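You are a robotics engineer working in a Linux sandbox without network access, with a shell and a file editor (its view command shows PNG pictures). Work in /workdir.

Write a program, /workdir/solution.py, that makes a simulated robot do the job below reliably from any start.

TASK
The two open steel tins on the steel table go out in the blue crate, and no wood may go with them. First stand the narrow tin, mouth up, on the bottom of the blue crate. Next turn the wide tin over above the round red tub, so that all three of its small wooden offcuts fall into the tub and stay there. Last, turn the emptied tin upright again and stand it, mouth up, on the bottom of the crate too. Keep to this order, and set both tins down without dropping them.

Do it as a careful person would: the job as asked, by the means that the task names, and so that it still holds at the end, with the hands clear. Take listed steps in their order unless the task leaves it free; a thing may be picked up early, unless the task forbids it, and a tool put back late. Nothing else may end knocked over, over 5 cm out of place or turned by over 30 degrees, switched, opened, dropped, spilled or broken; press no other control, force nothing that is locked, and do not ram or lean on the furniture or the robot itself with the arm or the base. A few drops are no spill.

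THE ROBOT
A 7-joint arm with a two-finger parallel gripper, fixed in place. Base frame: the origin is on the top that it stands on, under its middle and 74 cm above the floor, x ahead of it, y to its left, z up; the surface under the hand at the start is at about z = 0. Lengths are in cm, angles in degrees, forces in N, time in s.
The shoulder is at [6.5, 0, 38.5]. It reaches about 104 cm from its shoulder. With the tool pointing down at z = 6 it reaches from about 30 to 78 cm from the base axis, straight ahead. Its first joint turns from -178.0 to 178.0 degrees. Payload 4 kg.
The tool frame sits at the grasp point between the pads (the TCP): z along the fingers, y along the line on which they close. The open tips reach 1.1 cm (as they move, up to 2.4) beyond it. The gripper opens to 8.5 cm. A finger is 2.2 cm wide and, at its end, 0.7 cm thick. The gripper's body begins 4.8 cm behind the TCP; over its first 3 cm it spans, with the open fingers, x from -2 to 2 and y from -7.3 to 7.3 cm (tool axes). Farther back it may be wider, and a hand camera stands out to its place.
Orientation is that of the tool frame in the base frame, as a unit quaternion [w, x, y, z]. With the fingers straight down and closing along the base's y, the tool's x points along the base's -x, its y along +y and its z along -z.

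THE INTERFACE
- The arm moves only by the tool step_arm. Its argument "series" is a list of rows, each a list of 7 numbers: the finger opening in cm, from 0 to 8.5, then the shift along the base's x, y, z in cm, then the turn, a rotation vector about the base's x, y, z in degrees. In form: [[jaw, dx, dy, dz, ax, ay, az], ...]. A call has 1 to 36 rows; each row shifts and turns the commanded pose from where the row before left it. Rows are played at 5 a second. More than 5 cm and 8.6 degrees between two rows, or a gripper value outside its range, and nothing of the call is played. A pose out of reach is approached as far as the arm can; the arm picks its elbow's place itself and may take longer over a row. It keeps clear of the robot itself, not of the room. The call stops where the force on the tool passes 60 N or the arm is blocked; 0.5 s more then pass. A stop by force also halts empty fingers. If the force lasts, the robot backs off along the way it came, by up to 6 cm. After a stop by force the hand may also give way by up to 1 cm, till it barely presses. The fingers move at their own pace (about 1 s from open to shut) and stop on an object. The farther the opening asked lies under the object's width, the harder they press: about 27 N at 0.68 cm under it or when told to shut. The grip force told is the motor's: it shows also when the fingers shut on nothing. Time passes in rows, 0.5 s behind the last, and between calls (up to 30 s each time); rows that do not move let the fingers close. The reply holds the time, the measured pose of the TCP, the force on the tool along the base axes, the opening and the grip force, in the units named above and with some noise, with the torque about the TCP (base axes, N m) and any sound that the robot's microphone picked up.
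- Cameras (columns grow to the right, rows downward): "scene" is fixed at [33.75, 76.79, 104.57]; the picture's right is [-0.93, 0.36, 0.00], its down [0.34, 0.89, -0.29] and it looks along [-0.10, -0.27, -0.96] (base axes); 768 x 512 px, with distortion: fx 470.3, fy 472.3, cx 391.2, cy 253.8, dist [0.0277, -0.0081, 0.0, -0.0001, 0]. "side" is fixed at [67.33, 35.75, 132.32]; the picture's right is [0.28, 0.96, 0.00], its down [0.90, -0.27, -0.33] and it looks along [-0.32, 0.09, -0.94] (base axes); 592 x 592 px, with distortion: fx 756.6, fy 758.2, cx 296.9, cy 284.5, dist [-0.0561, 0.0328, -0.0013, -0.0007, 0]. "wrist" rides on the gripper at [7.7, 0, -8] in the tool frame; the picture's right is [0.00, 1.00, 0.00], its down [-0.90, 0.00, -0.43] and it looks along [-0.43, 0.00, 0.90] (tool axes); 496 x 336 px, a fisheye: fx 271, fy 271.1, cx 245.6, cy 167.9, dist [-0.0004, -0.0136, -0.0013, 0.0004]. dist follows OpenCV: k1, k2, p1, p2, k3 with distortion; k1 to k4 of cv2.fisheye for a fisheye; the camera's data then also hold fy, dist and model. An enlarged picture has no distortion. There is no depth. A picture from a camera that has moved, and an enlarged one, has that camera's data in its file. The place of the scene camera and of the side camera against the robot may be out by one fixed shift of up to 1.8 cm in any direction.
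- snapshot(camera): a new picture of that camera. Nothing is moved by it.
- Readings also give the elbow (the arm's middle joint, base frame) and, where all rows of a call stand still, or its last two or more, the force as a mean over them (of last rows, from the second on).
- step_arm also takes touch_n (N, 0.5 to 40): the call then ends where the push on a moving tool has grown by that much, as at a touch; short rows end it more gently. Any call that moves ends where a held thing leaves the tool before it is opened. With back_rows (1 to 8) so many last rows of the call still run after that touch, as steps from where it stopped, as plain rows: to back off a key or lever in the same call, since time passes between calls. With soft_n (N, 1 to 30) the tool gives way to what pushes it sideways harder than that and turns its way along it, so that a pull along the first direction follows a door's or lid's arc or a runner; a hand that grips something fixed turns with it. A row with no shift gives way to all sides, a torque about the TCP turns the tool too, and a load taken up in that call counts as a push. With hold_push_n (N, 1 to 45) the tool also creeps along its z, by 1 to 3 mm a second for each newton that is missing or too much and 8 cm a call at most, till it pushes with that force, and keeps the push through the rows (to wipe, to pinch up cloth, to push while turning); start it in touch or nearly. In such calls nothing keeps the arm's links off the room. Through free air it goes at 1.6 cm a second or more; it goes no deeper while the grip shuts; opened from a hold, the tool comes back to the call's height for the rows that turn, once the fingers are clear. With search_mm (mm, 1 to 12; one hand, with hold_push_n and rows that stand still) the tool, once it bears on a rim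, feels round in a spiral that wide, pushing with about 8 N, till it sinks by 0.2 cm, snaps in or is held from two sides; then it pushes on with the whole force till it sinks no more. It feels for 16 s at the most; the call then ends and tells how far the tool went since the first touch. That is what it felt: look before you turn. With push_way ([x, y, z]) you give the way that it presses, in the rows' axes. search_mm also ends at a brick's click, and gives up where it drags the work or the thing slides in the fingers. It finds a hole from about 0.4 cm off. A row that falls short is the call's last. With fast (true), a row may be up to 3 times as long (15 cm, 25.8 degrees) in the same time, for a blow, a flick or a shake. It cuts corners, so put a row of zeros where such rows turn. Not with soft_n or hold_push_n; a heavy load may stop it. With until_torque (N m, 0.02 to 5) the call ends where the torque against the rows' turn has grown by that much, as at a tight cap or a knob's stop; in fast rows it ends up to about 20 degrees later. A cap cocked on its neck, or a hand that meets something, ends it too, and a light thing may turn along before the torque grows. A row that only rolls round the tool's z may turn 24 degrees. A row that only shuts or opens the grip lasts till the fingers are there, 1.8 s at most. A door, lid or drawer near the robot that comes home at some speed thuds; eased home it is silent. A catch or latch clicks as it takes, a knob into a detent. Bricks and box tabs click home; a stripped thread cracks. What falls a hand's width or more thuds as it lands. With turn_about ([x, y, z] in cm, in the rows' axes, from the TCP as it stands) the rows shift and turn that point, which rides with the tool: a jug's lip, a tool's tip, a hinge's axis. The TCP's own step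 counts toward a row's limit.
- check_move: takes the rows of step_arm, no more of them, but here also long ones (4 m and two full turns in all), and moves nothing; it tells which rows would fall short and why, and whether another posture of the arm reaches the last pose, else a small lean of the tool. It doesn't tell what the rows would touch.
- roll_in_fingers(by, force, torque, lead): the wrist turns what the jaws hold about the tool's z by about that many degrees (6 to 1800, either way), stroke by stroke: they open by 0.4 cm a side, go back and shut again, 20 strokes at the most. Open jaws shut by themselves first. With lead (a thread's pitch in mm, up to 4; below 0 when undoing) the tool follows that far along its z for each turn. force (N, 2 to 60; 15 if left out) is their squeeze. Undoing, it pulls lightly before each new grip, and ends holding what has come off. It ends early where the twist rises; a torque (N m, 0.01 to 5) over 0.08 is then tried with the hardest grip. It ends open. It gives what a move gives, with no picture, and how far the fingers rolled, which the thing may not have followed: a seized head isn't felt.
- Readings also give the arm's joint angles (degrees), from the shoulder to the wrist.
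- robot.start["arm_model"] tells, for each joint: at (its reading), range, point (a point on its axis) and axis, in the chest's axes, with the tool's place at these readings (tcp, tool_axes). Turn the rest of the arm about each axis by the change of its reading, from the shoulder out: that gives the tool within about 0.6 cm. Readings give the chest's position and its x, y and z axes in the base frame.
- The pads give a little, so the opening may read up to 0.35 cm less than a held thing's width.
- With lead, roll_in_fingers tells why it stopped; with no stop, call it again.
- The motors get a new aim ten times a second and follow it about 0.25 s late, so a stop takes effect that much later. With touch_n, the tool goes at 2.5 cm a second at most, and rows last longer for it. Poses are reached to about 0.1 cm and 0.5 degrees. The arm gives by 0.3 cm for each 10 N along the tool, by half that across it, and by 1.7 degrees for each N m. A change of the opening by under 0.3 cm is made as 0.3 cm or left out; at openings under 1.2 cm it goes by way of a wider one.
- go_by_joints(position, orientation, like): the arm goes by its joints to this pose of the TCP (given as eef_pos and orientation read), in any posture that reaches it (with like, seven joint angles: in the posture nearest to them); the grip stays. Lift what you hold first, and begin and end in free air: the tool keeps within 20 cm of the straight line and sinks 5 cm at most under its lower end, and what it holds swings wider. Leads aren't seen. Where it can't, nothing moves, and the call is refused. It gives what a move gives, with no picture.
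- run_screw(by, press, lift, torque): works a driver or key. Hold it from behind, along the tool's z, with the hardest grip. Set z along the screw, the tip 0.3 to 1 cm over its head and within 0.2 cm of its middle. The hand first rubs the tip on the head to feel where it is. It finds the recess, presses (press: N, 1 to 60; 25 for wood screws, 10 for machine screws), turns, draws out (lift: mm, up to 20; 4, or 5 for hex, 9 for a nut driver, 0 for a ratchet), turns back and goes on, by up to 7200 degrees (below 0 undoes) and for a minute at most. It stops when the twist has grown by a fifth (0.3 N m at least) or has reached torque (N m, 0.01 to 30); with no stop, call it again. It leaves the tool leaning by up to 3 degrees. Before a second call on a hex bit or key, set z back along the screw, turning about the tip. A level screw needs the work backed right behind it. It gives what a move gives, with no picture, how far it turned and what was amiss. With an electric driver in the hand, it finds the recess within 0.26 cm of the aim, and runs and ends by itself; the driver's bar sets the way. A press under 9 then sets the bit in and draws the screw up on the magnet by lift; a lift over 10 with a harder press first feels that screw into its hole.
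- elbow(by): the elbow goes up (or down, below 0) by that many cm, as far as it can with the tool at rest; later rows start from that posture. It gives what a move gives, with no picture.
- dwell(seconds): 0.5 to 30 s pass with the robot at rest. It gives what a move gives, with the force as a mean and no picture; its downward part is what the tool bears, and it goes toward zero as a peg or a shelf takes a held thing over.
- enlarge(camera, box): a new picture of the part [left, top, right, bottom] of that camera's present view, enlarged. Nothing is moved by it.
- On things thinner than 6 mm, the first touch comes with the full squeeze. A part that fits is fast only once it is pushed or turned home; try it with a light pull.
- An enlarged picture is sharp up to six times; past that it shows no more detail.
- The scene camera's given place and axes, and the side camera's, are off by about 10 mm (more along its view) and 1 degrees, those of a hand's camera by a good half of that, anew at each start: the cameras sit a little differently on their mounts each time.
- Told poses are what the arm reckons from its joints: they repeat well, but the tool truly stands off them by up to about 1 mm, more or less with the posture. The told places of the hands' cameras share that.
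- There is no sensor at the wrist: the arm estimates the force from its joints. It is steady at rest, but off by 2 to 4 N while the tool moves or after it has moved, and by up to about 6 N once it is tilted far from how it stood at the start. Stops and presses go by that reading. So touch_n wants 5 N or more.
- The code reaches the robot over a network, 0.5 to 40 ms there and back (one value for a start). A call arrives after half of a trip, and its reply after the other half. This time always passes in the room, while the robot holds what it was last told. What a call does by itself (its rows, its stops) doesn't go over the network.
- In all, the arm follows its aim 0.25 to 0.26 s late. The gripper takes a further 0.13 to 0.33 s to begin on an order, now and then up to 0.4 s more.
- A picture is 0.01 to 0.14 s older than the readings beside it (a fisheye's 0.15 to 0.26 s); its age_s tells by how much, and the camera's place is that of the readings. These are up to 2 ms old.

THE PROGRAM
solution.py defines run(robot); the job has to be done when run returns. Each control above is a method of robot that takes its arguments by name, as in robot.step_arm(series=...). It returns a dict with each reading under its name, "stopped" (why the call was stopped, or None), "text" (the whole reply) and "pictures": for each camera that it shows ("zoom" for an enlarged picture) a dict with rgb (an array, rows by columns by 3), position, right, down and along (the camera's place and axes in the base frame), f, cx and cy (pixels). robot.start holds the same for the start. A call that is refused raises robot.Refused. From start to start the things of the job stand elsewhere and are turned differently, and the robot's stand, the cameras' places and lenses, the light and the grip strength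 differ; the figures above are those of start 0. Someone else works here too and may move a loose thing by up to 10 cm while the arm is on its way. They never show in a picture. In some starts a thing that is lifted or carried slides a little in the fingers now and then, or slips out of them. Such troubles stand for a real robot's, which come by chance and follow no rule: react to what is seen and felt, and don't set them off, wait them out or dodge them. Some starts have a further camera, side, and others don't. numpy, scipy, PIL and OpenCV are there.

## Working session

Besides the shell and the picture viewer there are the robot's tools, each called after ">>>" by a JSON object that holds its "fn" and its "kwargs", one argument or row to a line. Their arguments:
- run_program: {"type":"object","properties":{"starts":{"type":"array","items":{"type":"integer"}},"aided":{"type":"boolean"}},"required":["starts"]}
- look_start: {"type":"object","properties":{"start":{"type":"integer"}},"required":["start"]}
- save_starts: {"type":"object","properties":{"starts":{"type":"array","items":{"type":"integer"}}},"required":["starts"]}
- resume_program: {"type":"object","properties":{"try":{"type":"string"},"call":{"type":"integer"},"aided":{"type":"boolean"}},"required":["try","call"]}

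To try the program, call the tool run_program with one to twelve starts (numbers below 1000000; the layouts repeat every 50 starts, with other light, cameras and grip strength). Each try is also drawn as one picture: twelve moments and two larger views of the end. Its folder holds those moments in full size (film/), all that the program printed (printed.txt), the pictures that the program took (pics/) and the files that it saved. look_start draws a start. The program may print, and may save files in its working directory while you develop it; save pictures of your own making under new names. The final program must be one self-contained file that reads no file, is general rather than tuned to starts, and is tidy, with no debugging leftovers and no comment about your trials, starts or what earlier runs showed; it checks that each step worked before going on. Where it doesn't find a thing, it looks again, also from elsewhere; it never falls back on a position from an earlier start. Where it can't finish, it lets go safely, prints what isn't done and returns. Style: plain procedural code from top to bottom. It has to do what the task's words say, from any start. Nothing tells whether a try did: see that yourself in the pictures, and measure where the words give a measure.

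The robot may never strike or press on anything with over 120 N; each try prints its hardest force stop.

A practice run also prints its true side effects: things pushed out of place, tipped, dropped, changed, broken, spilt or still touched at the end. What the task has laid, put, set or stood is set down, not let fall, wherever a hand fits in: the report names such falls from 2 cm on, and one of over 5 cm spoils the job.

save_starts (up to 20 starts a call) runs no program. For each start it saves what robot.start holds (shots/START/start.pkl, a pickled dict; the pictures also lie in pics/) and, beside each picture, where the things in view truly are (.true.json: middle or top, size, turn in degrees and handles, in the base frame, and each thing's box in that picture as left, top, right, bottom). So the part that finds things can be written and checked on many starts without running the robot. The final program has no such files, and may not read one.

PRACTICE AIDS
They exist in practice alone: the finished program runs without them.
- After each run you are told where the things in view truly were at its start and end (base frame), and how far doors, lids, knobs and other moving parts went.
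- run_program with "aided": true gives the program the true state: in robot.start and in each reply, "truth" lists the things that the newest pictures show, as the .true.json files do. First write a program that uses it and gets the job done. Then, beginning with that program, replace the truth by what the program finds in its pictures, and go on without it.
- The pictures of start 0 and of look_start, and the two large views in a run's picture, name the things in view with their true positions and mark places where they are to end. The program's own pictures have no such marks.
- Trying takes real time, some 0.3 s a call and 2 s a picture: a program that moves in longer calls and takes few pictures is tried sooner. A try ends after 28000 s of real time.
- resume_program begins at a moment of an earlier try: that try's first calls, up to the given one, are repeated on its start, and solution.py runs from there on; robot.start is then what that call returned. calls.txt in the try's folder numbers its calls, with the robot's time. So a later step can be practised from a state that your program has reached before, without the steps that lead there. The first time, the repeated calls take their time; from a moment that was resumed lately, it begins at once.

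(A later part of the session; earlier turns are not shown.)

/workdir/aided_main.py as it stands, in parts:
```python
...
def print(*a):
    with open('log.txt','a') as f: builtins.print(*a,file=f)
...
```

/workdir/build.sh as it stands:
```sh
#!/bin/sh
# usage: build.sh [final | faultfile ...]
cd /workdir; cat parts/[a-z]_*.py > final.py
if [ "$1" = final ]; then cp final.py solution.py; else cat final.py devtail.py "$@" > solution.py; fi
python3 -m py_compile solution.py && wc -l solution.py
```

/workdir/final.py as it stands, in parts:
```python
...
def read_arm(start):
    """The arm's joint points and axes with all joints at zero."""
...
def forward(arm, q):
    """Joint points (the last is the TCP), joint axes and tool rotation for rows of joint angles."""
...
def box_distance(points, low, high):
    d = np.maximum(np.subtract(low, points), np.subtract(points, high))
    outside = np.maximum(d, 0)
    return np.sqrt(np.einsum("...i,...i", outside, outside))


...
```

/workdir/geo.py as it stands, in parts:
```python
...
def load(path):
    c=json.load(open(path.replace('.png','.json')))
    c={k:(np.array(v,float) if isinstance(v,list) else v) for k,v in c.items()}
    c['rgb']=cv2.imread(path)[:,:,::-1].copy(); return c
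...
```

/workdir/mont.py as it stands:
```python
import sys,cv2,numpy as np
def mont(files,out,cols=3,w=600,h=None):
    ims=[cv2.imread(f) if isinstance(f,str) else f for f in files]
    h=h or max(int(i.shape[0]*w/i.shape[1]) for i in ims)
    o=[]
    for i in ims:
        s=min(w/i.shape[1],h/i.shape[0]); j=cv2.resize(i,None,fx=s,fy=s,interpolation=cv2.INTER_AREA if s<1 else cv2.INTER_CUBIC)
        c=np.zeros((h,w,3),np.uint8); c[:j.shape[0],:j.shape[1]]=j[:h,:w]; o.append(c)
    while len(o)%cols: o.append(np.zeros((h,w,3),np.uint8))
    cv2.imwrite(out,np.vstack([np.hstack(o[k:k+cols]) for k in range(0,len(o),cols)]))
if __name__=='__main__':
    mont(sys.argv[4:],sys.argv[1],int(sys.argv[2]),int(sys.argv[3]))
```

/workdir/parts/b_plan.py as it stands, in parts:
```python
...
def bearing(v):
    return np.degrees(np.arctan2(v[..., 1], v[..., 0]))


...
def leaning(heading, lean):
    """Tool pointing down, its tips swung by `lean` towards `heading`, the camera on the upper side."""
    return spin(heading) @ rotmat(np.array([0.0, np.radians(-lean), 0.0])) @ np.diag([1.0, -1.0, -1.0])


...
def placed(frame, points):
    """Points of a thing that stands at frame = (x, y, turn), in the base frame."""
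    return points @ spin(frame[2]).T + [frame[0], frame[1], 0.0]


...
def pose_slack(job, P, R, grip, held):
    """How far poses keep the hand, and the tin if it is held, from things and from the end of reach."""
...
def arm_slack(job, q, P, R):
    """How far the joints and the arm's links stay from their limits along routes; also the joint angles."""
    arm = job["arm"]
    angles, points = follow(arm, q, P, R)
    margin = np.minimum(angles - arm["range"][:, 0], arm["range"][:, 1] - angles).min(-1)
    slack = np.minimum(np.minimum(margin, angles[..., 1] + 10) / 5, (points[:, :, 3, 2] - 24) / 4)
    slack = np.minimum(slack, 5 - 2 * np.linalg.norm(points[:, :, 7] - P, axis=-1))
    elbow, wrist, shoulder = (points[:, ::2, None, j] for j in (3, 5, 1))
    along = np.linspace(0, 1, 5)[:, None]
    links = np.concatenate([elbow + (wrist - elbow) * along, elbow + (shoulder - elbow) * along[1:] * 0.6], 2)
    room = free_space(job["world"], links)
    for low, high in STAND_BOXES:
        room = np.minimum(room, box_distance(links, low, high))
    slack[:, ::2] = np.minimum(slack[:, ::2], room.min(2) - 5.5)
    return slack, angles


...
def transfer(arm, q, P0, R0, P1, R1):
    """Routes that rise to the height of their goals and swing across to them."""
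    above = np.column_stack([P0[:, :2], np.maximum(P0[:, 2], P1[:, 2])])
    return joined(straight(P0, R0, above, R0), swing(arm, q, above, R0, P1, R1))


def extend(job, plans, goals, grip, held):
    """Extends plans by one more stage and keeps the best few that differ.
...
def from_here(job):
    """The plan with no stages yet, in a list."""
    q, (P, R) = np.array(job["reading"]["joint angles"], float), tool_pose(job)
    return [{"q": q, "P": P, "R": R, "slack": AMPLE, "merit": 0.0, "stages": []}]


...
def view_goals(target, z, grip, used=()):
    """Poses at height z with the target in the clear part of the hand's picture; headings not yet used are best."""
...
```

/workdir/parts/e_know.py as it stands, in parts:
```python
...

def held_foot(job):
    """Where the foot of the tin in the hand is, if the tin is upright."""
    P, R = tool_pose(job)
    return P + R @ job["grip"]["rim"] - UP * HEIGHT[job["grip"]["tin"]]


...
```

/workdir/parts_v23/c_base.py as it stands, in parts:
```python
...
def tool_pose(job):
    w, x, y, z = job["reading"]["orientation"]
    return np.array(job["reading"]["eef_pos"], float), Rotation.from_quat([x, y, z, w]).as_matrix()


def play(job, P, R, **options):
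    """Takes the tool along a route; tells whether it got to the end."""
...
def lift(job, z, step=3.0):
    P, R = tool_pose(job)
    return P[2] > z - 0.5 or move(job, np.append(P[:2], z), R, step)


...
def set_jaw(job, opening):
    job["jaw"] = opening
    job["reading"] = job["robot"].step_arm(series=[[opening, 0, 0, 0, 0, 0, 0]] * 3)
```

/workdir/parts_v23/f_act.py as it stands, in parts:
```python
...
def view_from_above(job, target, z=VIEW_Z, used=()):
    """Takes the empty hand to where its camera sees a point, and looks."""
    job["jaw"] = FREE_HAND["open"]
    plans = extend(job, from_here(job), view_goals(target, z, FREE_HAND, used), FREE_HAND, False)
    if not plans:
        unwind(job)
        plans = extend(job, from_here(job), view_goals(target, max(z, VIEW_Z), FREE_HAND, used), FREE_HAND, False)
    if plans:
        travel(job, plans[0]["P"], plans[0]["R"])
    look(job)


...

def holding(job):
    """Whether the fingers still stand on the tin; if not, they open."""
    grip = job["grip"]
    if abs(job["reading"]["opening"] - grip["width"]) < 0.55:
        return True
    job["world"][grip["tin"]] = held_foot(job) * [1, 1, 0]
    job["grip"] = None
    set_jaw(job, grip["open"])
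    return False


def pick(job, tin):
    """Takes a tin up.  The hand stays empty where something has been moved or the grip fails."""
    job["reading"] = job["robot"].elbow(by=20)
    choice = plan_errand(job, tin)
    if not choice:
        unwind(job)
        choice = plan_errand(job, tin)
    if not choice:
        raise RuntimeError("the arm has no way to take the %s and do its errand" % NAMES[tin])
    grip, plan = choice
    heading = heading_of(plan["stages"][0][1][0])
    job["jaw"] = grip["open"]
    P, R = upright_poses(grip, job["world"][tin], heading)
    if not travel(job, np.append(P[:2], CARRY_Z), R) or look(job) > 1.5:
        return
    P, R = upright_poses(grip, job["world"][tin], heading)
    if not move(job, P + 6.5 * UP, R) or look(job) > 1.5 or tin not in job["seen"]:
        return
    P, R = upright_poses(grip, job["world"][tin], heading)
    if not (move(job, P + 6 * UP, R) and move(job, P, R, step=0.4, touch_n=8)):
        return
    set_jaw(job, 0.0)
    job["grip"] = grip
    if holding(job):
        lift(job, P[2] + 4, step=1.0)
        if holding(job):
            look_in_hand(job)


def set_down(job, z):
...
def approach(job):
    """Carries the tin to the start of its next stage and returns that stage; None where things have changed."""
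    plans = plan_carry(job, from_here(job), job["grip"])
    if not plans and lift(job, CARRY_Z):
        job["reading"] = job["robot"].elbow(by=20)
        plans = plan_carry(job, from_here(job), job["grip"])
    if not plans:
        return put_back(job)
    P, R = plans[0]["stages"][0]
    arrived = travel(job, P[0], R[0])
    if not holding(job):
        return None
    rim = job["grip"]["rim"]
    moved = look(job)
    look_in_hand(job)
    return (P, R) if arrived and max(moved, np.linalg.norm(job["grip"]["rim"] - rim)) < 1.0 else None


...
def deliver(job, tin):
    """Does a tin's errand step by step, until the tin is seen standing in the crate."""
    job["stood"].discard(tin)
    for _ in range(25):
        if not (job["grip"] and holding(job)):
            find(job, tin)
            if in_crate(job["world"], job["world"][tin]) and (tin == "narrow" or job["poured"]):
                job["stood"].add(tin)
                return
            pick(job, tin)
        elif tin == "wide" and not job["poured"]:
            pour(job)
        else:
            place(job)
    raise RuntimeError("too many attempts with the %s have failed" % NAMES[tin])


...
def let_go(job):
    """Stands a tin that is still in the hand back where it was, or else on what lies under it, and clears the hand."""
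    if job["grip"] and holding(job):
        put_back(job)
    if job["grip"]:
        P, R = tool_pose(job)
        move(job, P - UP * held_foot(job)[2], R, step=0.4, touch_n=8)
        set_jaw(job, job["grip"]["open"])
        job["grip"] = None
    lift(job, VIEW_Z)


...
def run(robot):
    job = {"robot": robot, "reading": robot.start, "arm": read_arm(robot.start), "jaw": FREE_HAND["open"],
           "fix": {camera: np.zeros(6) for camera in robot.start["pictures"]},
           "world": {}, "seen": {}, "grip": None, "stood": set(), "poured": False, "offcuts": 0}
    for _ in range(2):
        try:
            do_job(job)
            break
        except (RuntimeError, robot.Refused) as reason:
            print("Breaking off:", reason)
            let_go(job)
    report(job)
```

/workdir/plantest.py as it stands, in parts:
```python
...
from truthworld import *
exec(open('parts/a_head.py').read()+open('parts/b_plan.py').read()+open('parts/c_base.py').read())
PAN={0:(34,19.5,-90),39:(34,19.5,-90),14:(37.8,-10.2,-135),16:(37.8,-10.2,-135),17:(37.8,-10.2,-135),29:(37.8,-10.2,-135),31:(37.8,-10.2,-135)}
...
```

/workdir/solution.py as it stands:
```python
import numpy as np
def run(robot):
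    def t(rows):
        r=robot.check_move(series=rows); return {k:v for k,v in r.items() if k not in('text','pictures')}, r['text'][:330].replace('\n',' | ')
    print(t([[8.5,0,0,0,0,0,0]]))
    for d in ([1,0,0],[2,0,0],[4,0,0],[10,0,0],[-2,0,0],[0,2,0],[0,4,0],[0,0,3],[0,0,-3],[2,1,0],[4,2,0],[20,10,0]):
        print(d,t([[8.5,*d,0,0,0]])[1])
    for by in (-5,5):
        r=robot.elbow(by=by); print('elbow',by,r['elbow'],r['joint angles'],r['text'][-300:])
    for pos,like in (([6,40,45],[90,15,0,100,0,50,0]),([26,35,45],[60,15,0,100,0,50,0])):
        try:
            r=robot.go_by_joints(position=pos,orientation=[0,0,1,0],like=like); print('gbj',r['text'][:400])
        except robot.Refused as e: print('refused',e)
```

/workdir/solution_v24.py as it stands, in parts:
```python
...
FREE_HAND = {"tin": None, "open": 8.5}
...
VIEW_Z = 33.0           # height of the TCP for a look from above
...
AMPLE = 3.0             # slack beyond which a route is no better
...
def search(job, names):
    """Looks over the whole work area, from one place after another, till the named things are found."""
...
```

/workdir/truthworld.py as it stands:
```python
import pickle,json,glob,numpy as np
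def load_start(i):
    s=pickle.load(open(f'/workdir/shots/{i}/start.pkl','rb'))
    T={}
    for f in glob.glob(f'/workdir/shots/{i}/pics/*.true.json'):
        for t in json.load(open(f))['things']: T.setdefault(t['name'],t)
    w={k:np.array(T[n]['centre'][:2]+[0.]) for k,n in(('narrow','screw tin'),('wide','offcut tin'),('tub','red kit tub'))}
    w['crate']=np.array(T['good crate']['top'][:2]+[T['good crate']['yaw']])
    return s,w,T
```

>>> {"fn": "run_program", "kwargs": {
  "starts": [7048]
}}

```text
start 7048: the program ran to its end; ended at 7 s after 17 calls; force stops 0; side effects: none; picture: runs/027_start7048/film.png
truly, at the start (base frame, cm): screw tin middle [49.5, 41.7, 4.5], turned 71.0 degrees; good crate top [42.0, 86.0, 1.2], turned -90.0 degrees; offcut tin middle [17.8, 75.4, 3.8], turned -81.0 degrees; red kit tub middle [0.5, 65.5, 2.5], turned 135.0 degrees; beech offcut middle [15.7, 75.6, 1.1], turned -81.0 degrees; beech offcut middle [17.8, 75.4, 1.1], turned -81.0 degrees; beech offcut middle [20.0, 75.2, 1.1], turned -81.0 degrees
truly, at the end (base frame, cm): screw tin middle [49.5, 41.7, 4.5], turned 71.0 degrees; good crate top [42.0, 86.0, 1.2], turned -90.0 degrees; offcut tin middle [17.8, 75.4, 3.8], turned -81.0 degrees; red kit tub middle [0.5, 65.5, 2.5], turned 135.0 degrees; beech offcut middle [15.7, 75.6, 1.1], turned -81.0 degrees; beech offcut middle [17.8, 75.4, 1.1], turned -81.0 degrees; beech offcut middle [20.0, 75.2, 1.1], turned -81.0 degrees; lane A step key middle [34.0, 29.5, 9.5], slid to -0.0 (shut 0.0, open 0.5); lane B step key middle [34.0, 22.5, 9.5], slid to -0.0 (shut 0.0, open 0.5); main switch middle [43.5, 27.0, 10.0], turned to 90.0 degrees (shut 0.0, open 90.0); lane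 C step key middle [34.0, 15.5, 9.5], slid to -0.0 (shut 0.0, open 0.5); mode switch middle [42.8, 12.5, 9.9], turned to 0.0 degrees (shut 0.0, open 60.0); lane D step key middle [34.0, 8.5, 9.5], slid to -0.0 (shut 0.0, open 0.5)
truly, parts that move: lane A step key slides from 0 (shut) to 5 (open) mm: -0 at the start, -0 to -0 on the way, -0 at the end; lane B step key slides from 0 (shut) to 5 (open) mm: -0 at the start, -0 to -0 on the way, -0 at the end; main switch turns from 0 (shut) to 90 (open) degrees: 90 at the start, 90 to 90 on the way, 90 at the end; lane C step key slides from 0 (shut) to 5 (open) mm: -0 at the start, -0 to -0 on the way, -0 at the end; mode switch turns from 0 (shut) to 60 (open) degrees: 0 at the start, 0 to 0 on the way, 0 at the end; lane D step key slides from 0 (shut) to 5 (open) mm: -0 at the start, -0 to -0 on the way, -0 at the end
s the last pose)
[0, 2, 0] would fall short: row 1 (row 1: the arm would meet the robot's body; short by 2.0 cm and 0.0 degrees; another posture of the arm reaches the last pose)
[0, 4, 0] would fall short: row 1 (row 1: the arm would meet the robot's body; short by 4.0 cm and 0.0 degrees; another posture of the arm reaches the last pose)
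[0, 0, 3] would fall short: row 1 (row 1: the arm would meet the robot's body; short by 2.9 cm and 0.0 degrees; another posture of the arm reaches the last pose)
[0, 0, -3] every row is in reach
[2, 1, 0] would fall short: row 1 (row 1: the arm would meet the robot's body; short by 2.2 cm and 0.0 degrees; another posture of the arm reaches the last pose)
[4, 2, 0] would fall short: row 1 (row 1: the arm would meet the robot's body; short by 4.5 cm and 0.0 degrees; another posture of the arm reaches the last pose)
[20, 10, 0] would fall short: row 1 (row 1: the arm would meet the robot's body; short by 22.4 cm and 0.0 degrees; another posture of the arm reaches the last pose)
elbow -5 [7.11, 9.72, 79.39] [87.2, 13.8, -26.9, 91.8, 6.4, 76.0, 65.0] ft_torque: [-0.05, 0.01, -0.01]
opening: 8.52
grasp_force: 0.1
joint angles: [87.2, 13.8, -26.9, 91.8, 6.4, 76.0, 65.0]
elbow: [7.11, 9.72, 79.39]
out of reach, approached as far as the arm can: row 1
chest position: [0.02, 0.02, 38.47]
chest axes: [[1.0, 0.0, 0.0], [0.0, 1.0, 0.0], [0.0, 0.0, 1.0]]
elbow 5 [7.11, 9.72, 79.39] [87.2, 13.8, -26.9, 91.8, 6.4, 76.0, 65.0] ft_torque: [-0.05, 0.02, -0.01]
opening: 8.52
grasp_force: 0.1
joint angles: [87.2, 13.8, -26.9, 91.8, 6.4, 76.0, 65.0]
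elbow: [7.11, 9.72, 79.39]
out of reach, approached as far as the arm can: row 1
chest position: [0.02, 0.02, 38.47]
chest axes: [[1.0, 0.0, 0.0], [0.0, 1.0, 0.0], [0.0, 0.0, 1.0]]
gbj time_s: 4.7
eef_pos: [5.99, 40.03, 45.0]
orientation: [0.0, 0.0, 1.0, 0.002]
ft_force: [-0.3, 0.9, 0.7]
ft_torque: [-0.09, -0.21, -0.06]
opening: 8.52
grasp_force: 0.0
joint angles: [44.3, 24.9, -69.9, 83.3, 23.4, 87.7, 66.7]
elbow: [18.88, 11.29, 76.9]
chest position: [0.02, 0.02, 38.47]
chest axes: [[1.0, 0.0, 0.0], [0.0, 1.0, 0.0], [0.0, 0.0, 1.0]]
gbj time_s: 6.8
eef_pos: [26.02, 35.01, 44.98]
orientation: [-0.002, -0.001, 1.0, -0.001]
ft_force: [-2.1, 0.1, -0.3]
ft_torque: [-0.15, -0.37, 0.03]
opening: 8.52
grasp_force: 0.1
joint angles: [12.4, 33.2, -83.5, 82.4, 32.8, 92.9, 87.3]
elbow: [28.2, 3.81, 74.0]
chest position: [0.02, 0.02, 38.47]
chest axes: [[1.0, -0.0001, 0.0], [0.0001, 1.0, 0.0], [0.0, 0.0, 1.0]]
```

```bash
cd /workdir && cut -c1-250 runs/027_start7048/printed.txt | head -14; grep -n "go_by_joints" runs/0*/calls.txt | wc -l; for f in $(grep -l "go_b" runs/0*/log.txt); do grep -B2 "go_b" $f | cut -c1-130 | grep '>' | tail -2; done 2>/dev/null | head -40; grep -l "meet the robot" runs/*/log.pkl
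```

```text
({'stopped': None, 'every row is in reach': ''}, 'every row is in reach')
[1, 0, 0] every row is in reach
[2, 0, 0] every row is in reach
[4, 0, 0] every row is in reach
[10, 0, 0] every row is in reach
[-2, 0, 0] would fall short: row 1 (row 1: the arm would meet the robot's body; short by 2.0 cm and 0.0 degrees; another posture of the arm reaches the last pose)
[0, 2, 0] would fall short: row 1 (row 1: the arm would meet the robot's body; short by 2.0 cm and 0.0 degrees; another posture of the arm reaches the last pose)
[0, 4, 0] would fall short: row 1 (row 1: the arm would meet the robot's body; short by 4.0 cm and 0.0 degrees; another posture of the arm reaches the last pose)
[0, 0, 3] would fall short: row 1 (row 1: the arm would meet the robot's body; short by 2.9 cm and 0.0 degrees; another posture of the arm reaches the last pose)
[0, 0, -3] every row is in reach
[2, 1, 0] would fall short: row 1 (row 1: the arm would meet the robot's body; short by 2.2 cm and 0.0 degrees; another posture of the arm reaches the last pose)
[4, 2, 0] would fall short: row 1 (row 1: the arm would meet the robot's body; short by 4.5 cm and 0.0 degrees; another posture of the arm reaches the last pose)
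[20, 10, 0] would fall short: row 1 (row 1: the arm would meet the robot's body; short by 22.4 cm and 0.0 degrees; another posture of the arm reaches the last pose)
elbow -5 [7.11, 9.72, 79.39] [87.2, 13.8, -26.9, 91.8, 6.4, 76.0, 65.0] ft_torque: [-0.05, 0.01, -0.01]
37
   >5 step_ t8 n1 [44.  -3.6 40. ] [-133  -40  -83   94  -39   92 -128] F [0 0 0] o 8.53  
   >6 go_by t15 n0 [45.8 -3.8 45. ] [-6  2  0 99  0 65  0] F [-1 -1  0] o 8.53  
   >128 step_ t165 n7 [74.   3.4 32.4] [ 11  70  64   2 -48 112 -99] F [ 1 -1 -1] o 8.48  
   >129 go_by t170 n0 [45.9  2.  45. ] [ 6  1  4 99  0 64  0] F [2 0 3] o 8.48  
  >132 step_ t162 n7 [74.6  2.9 30.4] [ 10  71  56   2 -40 110 -99] F [ 1  3 -2] o 8.52  
  >133 go_by t168 n0 [46.   1.7 45. ] [ 6  1  4 99  0 64  0] F [0 0 1] o 8.52  
   >20 step_ t26 n9 [75.9 -0.6 33.4] [  7  69  58   2 -41 109 -84] F [-1  0 -1] o 8.5  
   >21 go_by t31 n0 [46.  -0.4 45.1] [ 4  1  5 99  0 65  1] F [0 0 1] o 8.5  
   >20 step_ t25 n9 [77.8 10.4 31.6] [ 15  70  46   2 -31 103 -70] F [1 0 0] o 8.53  
   >21 go_by t30 n0 [45.6  5.8 45. ] [14  1  6 99  0 65  0] F [ 1 -1  1] o 8.53  
   >17 step_ t26 n9 [70.1  3.1 28. ] [   7   73   56    2  -47  118 -147] F [ 1  0 -2] o 8.53  
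   >18 go_by t34 n0 [45.9  1.9 45. ] [ 8  1  6 99  0 64  1] F [ 0 -2  2] o 8.53  
   >16 step_ t23 n9 [78.7  7.8 30.6] [ 13  71  57   2 -42 102 -68] F [-2  1  0] o 8.51  
   >17 go_by t28 n0 [45.8  4.3 45.1] [ 9  1  4 99  0 64  0] F [-2 -2  2] o 8.51  
   >26 step_ t44 n9 [26.3 34.6 40. ] [  87   18   24   89    7   80 -113] F [0 0 0] o 8.52  
   >27 go_by t50 n0 [26.2 34.5 45.1] [64  1  4 99  0 65  0] F [0 0 1] o 8.52  
   >5 go_by t16 n0 [45.9  2.3 45. ] [ -8   2 -11  99   0  64   0] F [0 2 0] o 8.5  
   >5 step_ t8 n1 [44.6 30.9 40. ] [ 33  26  -8  73   4  80 138] F [0 1 0] o 8.51  
   >6 go_by t16 n0 [37.3 25.  45. ] [38  2 -1 99  0 65  1] F [ 1  0 -1] o 8.51  
   >5 step_ t10 n2 [50.  21.3 40. ] [  3  30 -40  74  19  82 139] F [ 0 -1 -2] o 8.51  
   >6 go_by t18 n0 [42.  17.4 45. ] [ 16   2 -10  99   0  65   0] F [-1 -2  0] o 8.51  
   >5 step_ t9 n2 [53.8  7.6 40. ] [-22  34 -56  75  28  85 148] F [ 2 -1  0] o 8.51  
   >6 go_by t17 n0 [45.5  6.2 45. ] [ 3  2 -6 99  0 64  0] F [0 0 0] o 8.51  
   >5 step_ t8 n1 [52.6  7.5 40. ] [-26  37 -67  77  34  87 143] F [-1 -1  1] o 8.51  
   >6 go_by t16 n0 [45.5  6.3 45. ] [ 2  2 -7 99  0 64  0] F [ 2  1 -1] o 8.51  
   >21 step_ t35 n9 [80.   4.7 28.9] [  9  74   3   1  11  99 -66] F [ 0 -2 -1] o 8.52  
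   >22 go_by t40 n0 [46.   2.5 45. ] [ 2  1 -2 99  0 65  0] F [ 1 -1 -1] o 8.52  
   >44 step_ t67 n3 [74.  17.6 40. ] [12 35 -5 66  6 49 -7] F [ 1  0 -1] o 8.53  
   >45 go_by t69 n0 [44.7 10.  45. ] [12  1 -2 99  0 64  0] F [ 1 -1  0] o 8.53  
   >27 step_ t46 n9 [71.5 -6.8 34.3] [-10  68  74   2 -87 117 114] F [ 1 -1 -1] o 8.53  
   >28 go_by t53 n0 [45.8 -4.1 45. ] [-2  1  4 99  0 64  0] F [1 0 0] o 8.53  
   >22 step_ t40 n9 [74.4 -6.6 29.2] [-12  74 -19   1   4 109 103] F [-2 -2  1] o 8.53  
   >23 go_by t46 n0 [45.8 -3.9 45. ] [-8  2 -2 99  0 65  0] F [ 2 -1  1] o 8.53  
   >4 go_by t14 n0 [46.   2.4 45. ] [ -8   2 -12  99   0  65   0] F [1 0 1] o 8.51  
   >17 step_ t35 n9 [74.4  3.6 30.9] [  11   71   51    2  -35  111 -100] F [0 0 0] o 8.51  
   >18 go_by t41 n0 [45.9  2.1 45. ] [ 7  1  4 99  0 64  0] F [ 1 -2  2] o 8.51  
   >22 step_ t40 n9 [78.3 -0.6 30.7] [ -7  72 -14   2  -1 102  75] F [ 1 -1 -1] o 8.51  
   >23 go_by t45 n0 [46.  -0.4 45. ] [-3  2 -2 99  0 65  0] F [ 0  1 -2] o 8.51  
   >26 step_ t39 n9 [69.9 -3.6 31.6] [ -8  71  -2   2  -9 118 136] F [-1  1 -1] o 8.52  
   >27 go_by t47 n0 [45.9 -2.3 45. ] [ 0  1  3 99  0 65  1] F [0 1 1] o 8.52  
runs/026_start7048/log.pkl
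```

>>> {"fn": "save_starts", "kwargs": {
  "starts": [1048,1098,1148,1198,1248,1298,1348,1398,1448,1498,1000,1050,1100,1150,1200,1039,1089,1139,1189,1239]
}}

```text
shots/1048: start.pkl, pics/000_scene.true.json, pics/000_wrist.true.json, pics/000_side.true.json
shots/1098: start.pkl, pics/000_scene.true.json, pics/000_wrist.true.json, pics/000_side.true.json
shots/1148: start.pkl, pics/000_scene.true.json, pics/000_wrist.true.json, pics/000_side.true.json
shots/1198: start.pkl, pics/000_scene.true.json, pics/000_wrist.true.json, pics/000_side.true.json
shots/1248: start.pkl, pics/000_scene.true.json, pics/000_wrist.true.json, pics/000_side.true.json
shots/1298: start.pkl, pics/000_scene.true.json, pics/000_wrist.true.json, pics/000_side.true.json
shots/1348: start.pkl, pics/000_scene.true.json, pics/000_wrist.true.json, pics/000_side.true.json
shots/1398: start.pkl, pics/000_scene.true.json, pics/000_wrist.true.json, pics/000_side.true.json
shots/1448: start.pkl, pics/000_scene.true.json, pics/000_wrist.true.json, pics/000_side.true.json
shots/1498: start.pkl, pics/000_scene.true.json, pics/000_wrist.true.json, pics/000_side.true.json
shots/1000: start.pkl, pics/000_scene.true.json, pics/000_wrist.true.json, pics/000_side.true.json
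shots/1050: start.pkl, pics/000_scene.true.json, pics/000_wrist.true.json, pics/000_side.true.json
shots/1100: start.pkl, pics/000_scene.true.json, pics/000_wrist.true.json, pics/000_side.true.json
shots/1150: start.pkl, pics/000_scene.true.json, pics/000_wrist.true.json, pics/000_side.true.json
shots/1200: start.pkl, pics/000_scene.true.json, pics/000_wrist.true.json, pics/000_side.true.json
shots/1039: start.pkl, pics/000_scene.true.json, pics/000_wrist.true.json, pics/000_side.true.json
shots/1089: start.pkl, pics/000_scene.true.json, pics/000_wrist.true.json, pics/000_side.true.json
shots/1139: start.pkl, pics/000_scene.true.json, pics/000_wrist.true.json, pics/000_side.true.json
shots/1189: start.pkl, pics/000_scene.true.json, pics/000_wrist.true.json, pics/000_side.true.json
shots/1239: start.pkl, pics/000_scene.true.json, pics/000_wrist.true.json, pics/000_side.true.json
```

>>> {"fn": "save_starts", "kwargs": {
  "starts": [2001,2002,2003,2004,2005,2006,2007,2008,2009,2010,2011,2012,2013,2014,2015,2016,2017,2018,2019,2020]
}}

```text
shots/2001: start.pkl, pics/000_scene.true.json, pics/000_wrist.true.json, pics/000_side.true.json
shots/2002: start.pkl, pics/000_scene.true.json, pics/000_wrist.true.json, pics/000_side.true.json
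shots/2003: start.pkl, pics/000_scene.true.json, pics/000_wrist.true.json, pics/000_side.true.json
shots/2004: start.pkl, pics/000_scene.true.json, pics/000_wrist.true.json, pics/000_side.true.json
shots/2005: start.pkl, pics/000_scene.true.json, pics/000_wrist.true.json, pics/000_side.true.json
shots/2006: start.pkl, pics/000_scene.true.json, pics/000_wrist.true.json, pics/000_side.true.json
shots/2007: start.pkl, pics/000_scene.true.json, pics/000_wrist.true.json, pics/000_side.true.json
shots/2008: start.pkl, pics/000_scene.true.json, pics/000_wrist.true.json, pics/000_side.true.json
shots/2009: start.pkl, pics/000_scene.true.json, pics/000_wrist.true.json, pics/000_side.true.json
shots/2010: start.pkl, pics/000_scene.true.json, pics/000_wrist.true.json, pics/000_side.true.json
shots/2011: start.pkl, pics/000_scene.true.json, pics/000_wrist.true.json, pics/000_side.true.json
shots/2012: start.pkl, pics/000_scene.true.json, pics/000_wrist.true.json, pics/000_side.true.json
shots/2013: start.pkl, pics/000_scene.true.json, pics/000_wrist.true.json, pics/000_side.true.json
shots/2014: start.pkl, pics/000_scene.true.json, pics/000_wrist.true.json, pics/000_side.true.json
shots/2015: start.pkl, pics/000_scene.true.json, pics/000_wrist.true.json, pics/000_side.true.json
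shots/2016: start.pkl, pics/000_scene.true.json, pics/000_wrist.true.json, pics/000_side.true.json
shots/2017: start.pkl, pics/000_scene.true.json, pics/000_wrist.true.json, pics/000_side.true.json
shots/2018: start.pkl, pics/000_scene.true.json, pics/000_wrist.true.json, pics/000_side.true.json
shots/2019: start.pkl, pics/000_scene.true.json, pics/000_wrist.true.json, pics/000_side.true.json
shots/2020: start.pkl, pics/000_scene.true.json, pics/000_wrist.true.json, pics/000_side.true.json
```

>>> {"fn": "save_starts", "kwargs": {
  "starts": [2021,2022,2023,2024,2025,2026,2027,2028,2029,2030,2031,2032,2033,2034,2035,2036,2037,2038,2047,2049]
}}

```text
shots/2021: start.pkl, pics/000_scene.true.json, pics/000_wrist.true.json, pics/000_side.true.json
shots/2022: start.pkl, pics/000_scene.true.json, pics/000_wrist.true.json, pics/000_side.true.json
shots/2023: start.pkl, pics/000_scene.true.json, pics/000_wrist.true.json, pics/000_side.true.json
shots/2024: start.pkl, pics/000_scene.true.json, pics/000_wrist.true.json, pics/000_side.true.json
shots/2025: start.pkl, pics/000_scene.true.json, pics/000_wrist.true.json, pics/000_side.true.json
shots/2026: start.pkl, pics/000_scene.true.json, pics/000_wrist.true.json, pics/000_side.true.json
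shots/2027: start.pkl, pics/000_scene.true.json, pics/000_wrist.true.json, pics/000_side.true.json
shots/2028: start.pkl, pics/000_scene.true.json, pics/000_wrist.true.json, pics/000_side.true.json
shots/2029: start.pkl, pics/000_scene.true.json, pics/000_wrist.true.json, pics/000_side.true.json
shots/2030: start.pkl, pics/000_scene.true.json, pics/000_wrist.true.json, pics/000_side.true.json
shots/2031: start.pkl, pics/000_scene.true.json, pics/000_wrist.true.json, pics/000_side.true.json
shots/2032: start.pkl, pics/000_scene.true.json, pics/000_wrist.true.json, pics/000_side.true.json
shots/2033: start.pkl, pics/000_scene.true.json, pics/000_wrist.true.json, pics/000_side.true.json
shots/2034: start.pkl, pics/000_scene.true.json, pics/000_wrist.true.json, pics/000_side.true.json
shots/2035: start.pkl, pics/000_scene.true.json, pics/000_wrist.true.json, pics/000_side.true.json
shots/2036: start.pkl, pics/000_scene.true.json, pics/000_wrist.true.json, pics/000_side.true.json
shots/2037: start.pkl, pics/000_scene.true.json, pics/000_wrist.true.json, pics/000_side.true.json
shots/2038: start.pkl, pics/000_scene.true.json, pics/000_wrist.true.json, pics/000_side.true.json
shots/2047: start.pkl, pics/000_scene.true.json, pics/000_wrist.true.json, pics/000_side.true.json
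shots/2049: start.pkl, pics/000_scene.true.json, pics/000_wrist.true.json, pics/000_side.true.json
```

```bash
cd /workdir && export OMP_NUM_THREADS=1 && cp solution_v24.py solution.py && python3 - <<'E'
import pickle,glob,re,collections
for f in sorted(glob.glob('runs/01[4-9]*/log.pkl')+glob.glob('runs/02*/log.pkl')):
    L=pickle.load(open(f,'rb'))
    for i,(n,k,r) in enumerate(L['log']):
        m=re.search(r'out of reach.*',r.get('text',''))
        if m and n=='step_arm': print(f[5:22],i,r['eef_pos'],r['joint angles'],m.group(0)[44:170])
E
```

```text
014_start69/log.p 127 [74.03, 3.38, 32.36] [10.8, 69.8, 63.9, 2.4, -47.5, 111.8, -98.9] an: row 5 (row 5: joint 4 at its end (1 is at the shoulder); short by 2.0 cm and 0.0 degrees)
015_start20319/lo 131 [74.61, 2.86, 30.44] [9.9, 71.4, 56.3, 1.8, -40.2, 110.5, -99.4] an: row 4 (row 4: joint 4 at its end (1 is at the shoulder); short by 1.0 cm and 0.0 degrees)
015_start730/log. 19 [75.86, -0.63, 33.41] [7.3, 68.9, 57.7, 2.1, -41.0, 108.7, -83.9] an: row 7 (row 7: joint 4 at its end (1 is at the shoulder); short by 1.0 cm and 0.0 degrees)
015_start99926/lo 19 [77.75, 10.44, 31.61] [15.0, 70.5, 46.3, 1.6, -31.3, 103.4, -69.7] an: row 7 (row 7: joint 4 at its end (1 is at the shoulder); short by 2.8 cm and 0.0 degrees)
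016_start321/log. 16 [70.12, 3.1, 27.96] [7.4, 73.3, 56.0, 2.3, -47.1, 117.9, -146.6] an: row 5 (row 5: joint 4, 6 at its end (1 is at the shoulder); short by 1.0 cm and 0.0 degrees)
016_start936/log. 15 [78.67, 7.81, 30.65] [13.4, 71.2, 57.4, 2.2, -42.2, 102.1, -67.6] an: row 6 (row 6: joint 4 at its end (1 is at the shoulder); short by 1.0 cm and 0.0 degrees)
019_start112/log. 20 [79.98, 4.66, 28.87] [9.2, 73.5, 2.8, 1.1, 11.2, 99.2, -65.7] an: row 6 (row 6: joint 4 at its end (1 is at the shoulder); short by 2.8 cm and 0.0 degrees)
019_start113/log. 26 [71.65, -6.63, 35.12] [-10.3, 67.6, 76.6, 1.8, -90.5, 116.8, 113.7] an: row 8 (row 8: joint 4, 6 at its end (1 is at the shoulder); short by 2.1 cm and 2.0 degrees)
020_start113/log. 26 [71.54, -6.79, 34.28] [-10.4, 68.3, 73.8, 1.9, -87.4, 116.9, 114.3] an: row 8 (row 8: joint 4, 6 at its end (1 is at the shoulder); short by 2.9 cm and 1.0 degrees)
020_start169/log. 21 [74.44, -6.63, 29.17] [-12.1, 73.6, -19.3, 1.1, 4.0, 108.9, 103.0] an: row 6 (row 6: joint 4 at its end (1 is at the shoulder); short by 2.5 cm and 0.0 degrees)
020_start219/log. 16 [74.36, 3.6, 30.88] [10.6, 71.0, 51.4, 2.2, -35.2, 110.7, -99.6] an: row 6 (row 6: joint 4 at its end (1 is at the shoulder); short by 0.7 cm and 0.0 degrees)
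020_start226/log. 21 [78.34, -0.61, 30.68] [-7.0, 71.9, -14.4, 2.1, -0.7, 102.1, 74.7] an: row 6 (row 6: joint 4 at its end (1 is at the shoulder); short by 1.0 cm and 0.0 degrees)
021_start90021/lo 25 [69.91, -3.6, 31.58] [-8.1, 71.0, -2.4, 2.0, -8.9, 118.0, 135.5] an: row 7 (row 7: joint 4, 6 at its end (1 is at the shoulder); short by 2.8 cm and 0.0 degrees)
021_start90029/lo 141 [57.48, 41.24, 31.06] [32.8, 72.8, -58.7, 1.1, 44.4, 114.1, 117.2] an: row 4 (row 4: joint 4 at its end (1 is at the shoulder); short by 0.4 cm and 0.0 degrees)
021_start90036/lo 25 [79.54, 7.98, 27.95] [12.9, 73.4, 44.0, 2.0, -29.2, 99.6, -68.2] an: row 5 (row 5: joint 4 at its end (1 is at the shoulder); short by 1.0 cm and 0.0 degrees)
026_start7048/log 4 [-6.43, 37.1, 40.93] [87.2, 13.8, -26.9, 91.8, 6.4, 76.0, 65.0] an: row 2 (row 2: the arm would meet the robot's body; short by 2.1 cm and 4.0 degrees)
026_start7048/log 9 [-6.43, 37.1, 40.93] [87.2, 13.8, -26.9, 91.8, 6.4, 76.0, 65.0] an: row 2 (row 2: the arm would meet the robot's body; short by 1.8 cm and 6.0 degrees)
026_start7048/log 14 [-6.43, 37.1, 40.93] [87.2, 13.8, -26.9, 91.8, 6.4, 76.0, 65.0] an: row 2 (row 2: the arm would meet the robot's body; short by 2.4 cm and 6.0 degrees)
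026_start7048/log 19 [-6.43, 37.1, 40.93] [87.2, 13.8, -26.9, 91.8, 6.4, 76.0, 65.0] an: row 2 (row 2: the arm would meet the robot's body; short by 2.3 cm and 4.0 degrees)
026_start7048/log 24 [-6.43, 37.1, 40.93] [87.2, 13.8, -26.9, 91.8, 6.4, 76.0, 65.0] an: row 2 (row 2: the arm would meet the robot's body; short by 2.1 cm and 5.0 degrees)
```

```bash
cd /workdir && export OMP_NUM_THREADS=1 && cat > sp.py <<'E'
from lib import *
import os
rows=[]
for d in glob.glob('shots/*'):
    i=int(os.path.basename(d)); s=pickle.load(open(d+'/start.pkl','rb'))
    arm=read_arm(s); q=np.array([s['joint angles']],float); pts=forward(arm,q)[0][0]
    links=np.vstack([np.linspace(pts[3],pts[5],20),np.linspace(pts[3],pts[1],20)[:12]])
    post=box_distance(links,*STAND_BOXES[2]).min()-5.5
    margin=np.minimum(q[0]-arm['range'][:,0],arm['range'][:,1]-q[0]).min()
    rows.append((round(float(post),1),i,len(s['pictures']),round(float(margin)),np.round(s['eef_pos']).astype(int).tolist(),np.round(q[0]).astype(int).tolist()))
rows.sort()
print(len(rows),set(r[2] for r in rows))
for r in rows[:14]: print(r)
print('odd'); 
for r in rows:
    if r[5][1]<0 or r[5][3]<0 or r[3]<15 or abs(r[5][2])>80 or r[4][2]<32: print(r)
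E
python3 sp.py
```

```text
110 {3}
(0.0, 1498, 3, 37, [-9, 37, 43], [81, 16, -41, 88, 11, 80, 57])
(0.2, 1150, 3, 39, [-7, 37, 42], [84, 14, -32, 90, 7, 78, 64])
(0.8, 1198, 3, 40, [-14, 35, 40], [79, 24, -59, 91, 21, 78, 39])
(0.9, 1089, 3, 41, [-4, 46, 39], [98, 23, -6, 80, 2, 76, 76])
(1.0, 1139, 3, 34, [-6, 45, 43], [96, 22, -15, 76, 6, 83, 70])
(1.2, 1200, 3, 42, [-4, 46, 38], [98, 24, -8, 81, 3, 75, 75])
(1.4, 1448, 3, 38, [-14, 43, 39], [95, 27, -33, 78, 14, 79, 53])
(2.1, 1298, 3, 39, [0, 46, 40], [95, 22, -4, 80, 1, 78, 81])
(2.8, 1398, 3, 46, [-16, 43, 33], [94, 32, -36, 84, 19, 71, 48])
(4.9, 1048, 3, 44, [7, 45, 38], [85, 22, -4, 85, 2, 73, 90])
(5.0, 0, 3, 40, [8, 45, 40], [85, 20, -3, 82, 1, 77, 92])
(5.4, 2, 3, 33, [14, 44, 44], [83, 18, 4, 78, -1, 84, 102])
(5.5, 1000, 3, 41, [6, 46, 40], [82, 21, -13, 82, 5, 76, 82])
(6.0, 2024, 3, 34, [18, 42, 44], [79, 18, 7, 79, -2, 84, 108])
odd
(11.1, 10, 3, 27, [44, -4, 39], [-134, -40, -83, 95, -40, 90, -128])
(19.9, 38, 3, 22, [46, 3, 43], [-44, 40, -93, 86, 40, 95, 135])
(20.0, 2020, 3, 24, [43, -1, 42], [120, -40, 77, 97, 39, 93, 136])
(20.3, 2037, 3, 22, [46, -4, 42], [121, -42, 82, 90, 42, 95, 143])
(20.9, 2007, 3, 26, [45, -3, 39], [120, -44, 82, 97, 44, 90, 138])
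```

```bash
cd /workdir && python3 - <<'E'
import re
def cut(f,name):
    s=open(f).read(); a=s.index('def %s('%name); m=re.search(r'\n\n\n',s[a:]); b=a+m.end()
    body=s[a:b]; open(f,'w').write(s[:a]+s[b:]); return body
def sub(f,old,new):
    s=open(f).read(); assert s.count(old)==1,(f,old,s.count(old)); open(f,'w').write(s.replace(old,new))
held=cut('parts/e_know.py','held_foot'); cut('parts/f_act.py','holding'); cut('parts/f_act.py','unwind')
cut('parts/c_base.py','travel')
s=open('parts/c_base.py').read().rstrip('\n')+'\n\n\n'
s+=held+'''def holding(job):
    """Whether the fingers stand on a tin; where they have lost it, they open."""
    grip = job["grip"]
    if grip and abs(job["reading"]["opening"] - grip["width"]) > 0.55:
        job["world"][grip["tin"]] = held_foot(job) * [1, 1, 0]
        job["grip"] = None
        set_jaw(job, grip["open"])
    return job["grip"] is not None


def unwind(job):
    """Brings the arm into its plain posture, with the empty hand high ahead of it and well clear of things."""
    lift(job, VIEW_Z + 7)
    shoulder = job["arm"]["shoulder"]
    headings = sorted(range(-60, 61, 10), key=lambda heading: abs(heading - bearing(tool_pose(job)[0] - shoulder)))
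    for heading, (reach, height) in itertools.product(headings, ((40, 45), (30, 50))):
        P, R = placed([*shoulder[:2], heading], np.array([reach, 0, height])), leaning(heading, 15.0)
        if pose_slack(job, P, R, FREE_HAND, False) > 2 * AMPLE:
            try:
                job["reading"] = job["robot"].go_by_joints(
                    position=P.tolist(), orientation=np.roll(Rotation.from_matrix(R).as_quat(), 1).tolist(),
                    like=[heading, 15, 0, 100, 0, 50, 0])
                return
            except job["robot"].Refused:
                continue


def travel(job, P, R):
    """Takes the tool to a pose the way that plans do: up, then across; tells whether it got there.

    Where the arm gets no farther, it leaves that posture, and later plans shun it.
    """
    here = from_here(job)[0]
    (way,), (turned,) = transfer(job["arm"], here["q"][None], here["P"][None], here["R"][None], P[None], R[None])
    if play(job, way, turned):
        return True
    if job["grip"] and not holding(job):
        return False
    job["shunned"].append(job["reading"]["joint angles"])
    if job["grip"]:
        P, R = tool_pose(job)
        reached = np.argmin(np.linalg.norm(way - P, axis=1) + 20 * np.linalg.norm(turned - R, axis=(1, 2)))
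        play(job, way[reached::-1][:8], turned[reached::-1][:8])
    else:
        unwind(job)
    return False


'''
open('parts/c_base.py','w').write(s)
sub('parts/b_plan.py','''    slack = np.minimum(slack, 5 - 2 * np.linalg.norm(points[:, :, 7] - P, axis=-1))
''','''    slack = np.minimum(slack, 5 - 2 * np.linalg.norm(points[:, :, 7] - P, axis=-1))
    for posture in job["shunned"]:
        slack = np.minimum(slack, np.linalg.norm(angles - posture, axis=-1) / 10 - 1)
''')
f='parts/f_act.py'
sub(f,'''    """Takes the empty hand to where its camera sees a point, and looks."""
    job["jaw"] = FREE_HAND["open"]
    plans = extend(job, from_here(job), view_goals(target, z, FREE_HAND, used), FREE_HAND, False)
    if not plans:
        unwind(job)
        plans = extend(job, from_here(job), view_goals(target, max(z, VIEW_Z), FREE_HAND, used), FREE_HAND, False)
    if plans:
        travel(job, plans[0]["P"], plans[0]["R"])
''','''    """Takes the empty hand to where its camera sees a point, if need be by way of the plain posture, and looks."""
    job["jaw"] = FREE_HAND["open"]
    for height in (z, max(z, VIEW_Z)):
        plans = extend(job, from_here(job), view_goals(target, height, FREE_HAND, used), FREE_HAND, False)
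        if not plans:
            unwind(job)
        elif travel(job, plans[0]["P"], plans[0]["R"]):
            break
''')
sub(f,'if not (job["grip"] and holding(job)):','if not holding(job):')
sub(f,'    if job["grip"] and holding(job):\n        put_back','    if holding(job):\n        put_back')
sub(f,'"seen": {}, "grip": None,','"seen": {}, "shunned": [], "grip": None,')
E
./build.sh final; awk 'length>120' solution.py; diff solution_v24.py solution.py | head -150; grep -n -B3 -A1 '^# ----' solution.py | grep -c '^[0-9]*-$'
```

```text
1222 solution.py
212a213,214
>     for posture in job["shunned"]:
>         slack = np.minimum(slack, np.linalg.norm(angles - posture, axis=-1) / 10 - 1)
490,496d491
< def travel(job, P, R):
<     """Takes the tool to a pose the way that plans do: up, then across."""
<     here = from_here(job)[0]
<     way = transfer(job["arm"], here["q"][None], here["P"][None], here["R"][None], P[None], R[None])
<     return play(job, way[0][0], way[1][0])
< 
< 
501a497,551
> def held_foot(job):
>     """Where the foot of the tin in the hand is, if the tin is upright."""
>     P, R = tool_pose(job)
>     return P + R @ job["grip"]["rim"] - UP * HEIGHT[job["grip"]["tin"]]
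> 
> 
> def holding(job):
>     """Whether the fingers stand on a tin; where they have lost it, they open."""
>     grip = job["grip"]
>     if grip and abs(job["reading"]["opening"] - grip["width"]) > 0.55:
>         job["world"][grip["tin"]] = held_foot(job) * [1, 1, 0]
>         job["grip"] = None
>         set_jaw(job, grip["open"])
>     return job["grip"] is not None
> 
> 
> def unwind(job):
>     """Brings the arm into its plain posture, with the empty hand high ahead of it and well clear of things."""
>     lift(job, VIEW_Z + 7)
>     shoulder = job["arm"]["shoulder"]
>     headings = sorted(range(-60, 61, 10), key=lambda heading: abs(heading - bearing(tool_pose(job)[0] - shoulder)))
>     for heading, (reach, height) in itertools.product(headings, ((40, 45), (30, 50))):
>         P, R = placed([*shoulder[:2], heading], np.array([reach, 0, height])), leaning(heading, 15.0)
>         if pose_slack(job, P, R, FREE_HAND, False) > 2 * AMPLE:
>             try:
>                 job["reading"] = job["robot"].go_by_joints(
>                     position=P.tolist(), orientation=np.roll(Rotation.from_matrix(R).as_quat(), 1).tolist(),
>                     like=[heading, 15, 0, 100, 0, 50, 0])
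>                 return
>             except job["robot"].Refused:
>                 continue
> 
> 
> def travel(job, P, R):
>     """Takes the tool to a pose the way that plans do: up, then across; tells whether it got there.
> 
>     Where the arm gets no farther, it leaves that posture, and later plans shun it.
>     """
>     here = from_here(job)[0]
>     (way,), (turned,) = transfer(job["arm"], here["q"][None], here["P"][None], here["R"][None], P[None], R[None])
>     if play(job, way, turned):
>         return True
>     if job["grip"] and not holding(job):
>         return False
>     job["shunned"].append(job["reading"]["joint angles"])
>     if job["grip"]:
>         P, R = tool_pose(job)
>         reached = np.argmin(np.linalg.norm(way - P, axis=1) + 20 * np.linalg.norm(turned - R, axis=(1, 2)))
>         play(job, way[reached::-1][:8], turned[reached::-1][:8])
>     else:
>         unwind(job)
>     return False
> 
> 
> 
872,877d921
< def held_foot(job):
<     """Where the foot of the tin in the hand is, if the tin is upright."""
<     P, R = tool_pose(job)
<     return P + R @ job["grip"]["rim"] - UP * HEIGHT[job["grip"]["tin"]]
< 
< 
924,938d967
< def unwind(job):
<     """Brings the arm into its plain posture, with the empty hand high ahead of it."""
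<     lift(job, VIEW_Z + 7)
<     heading = float(bearing(tool_pose(job)[0] - job["arm"]["shoulder"]))
<     orientation = np.roll(Rotation.from_matrix(leaning(heading, 15.0)).as_quat(), 1).tolist()
<     posture = [heading, 15, 0, 100, 0, 50, 0]
<     for reach, height in ((40, 45), (30, 50), (50, 45), (25, 60)):
<         position = placed([*job["arm"]["shoulder"][:2], heading], np.array([reach, 0, height])).tolist()
<         try:
<             job["reading"] = job["robot"].go_by_joints(position=position, orientation=orientation, like=posture)
<             return
<         except job["robot"].Refused:
<             continue
< 
< 
940c969
<     """Takes the empty hand to where its camera sees a point, and looks."""
---
>     """Takes the empty hand to where its camera sees a point, if need be by way of the plain posture, and looks."""
942,947c971,976
<     plans = extend(job, from_here(job), view_goals(target, z, FREE_HAND, used), FREE_HAND, False)
<     if not plans:
<         unwind(job)
<         plans = extend(job, from_here(job), view_goals(target, max(z, VIEW_Z), FREE_HAND, used), FREE_HAND, False)
<     if plans:
<         travel(job, plans[0]["P"], plans[0]["R"])
---
>     for height in (z, max(z, VIEW_Z)):
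>         plans = extend(job, from_here(job), view_goals(target, height, FREE_HAND, used), FREE_HAND, False)
>         if not plans:
>             unwind(job)
>         elif travel(job, plans[0]["P"], plans[0]["R"]):
>             break
1006,1016d1034
< def holding(job):
<     """Whether the fingers still stand on the tin; if not, they open."""
<     grip = job["grip"]
<     if abs(job["reading"]["opening"] - grip["width"]) < 0.55:
<         return True
<     job["world"][grip["tin"]] = held_foot(job) * [1, 1, 0]
<     job["grip"] = None
<     set_jaw(job, grip["open"])
<     return False
< 
< 
1137c1155
<         if not (job["grip"] and holding(job)):
---
>         if not holding(job):
1162c1180
<     if job["grip"] and holding(job):
---
>     if holding(job):
1196c1214
<            "world": {}, "seen": {}, "grip": None, "stood": set(), "poured": False, "offcuts": 0}
---
>            "world": {}, "seen": {}, "shunned": [], "grip": None, "stood": set(), "poured": False, "offcuts": 0}
35
```

```bash
cd /workdir && python3 - <<'E'
s=open('parts/c_base.py').read(); open('parts/c_base.py','w').write(s.rstrip('\n')+'\n\n')
E
./build.sh final; grep -Pzo '\n\n\n\n' solution.py | wc -c; grep -n -B3 '^# ----' solution.py | awk -F'[-:]' '{print length($0)>6?"x":"_"}' | tr -d '\n'; echo; ./build.sh
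```

```text
1221 solution.py
5

1286 solution.pyawk: cmd. line:1: {print length($0)>6?"x":"_"}
awk: cmd. line:1:                    ^ syntax error
```

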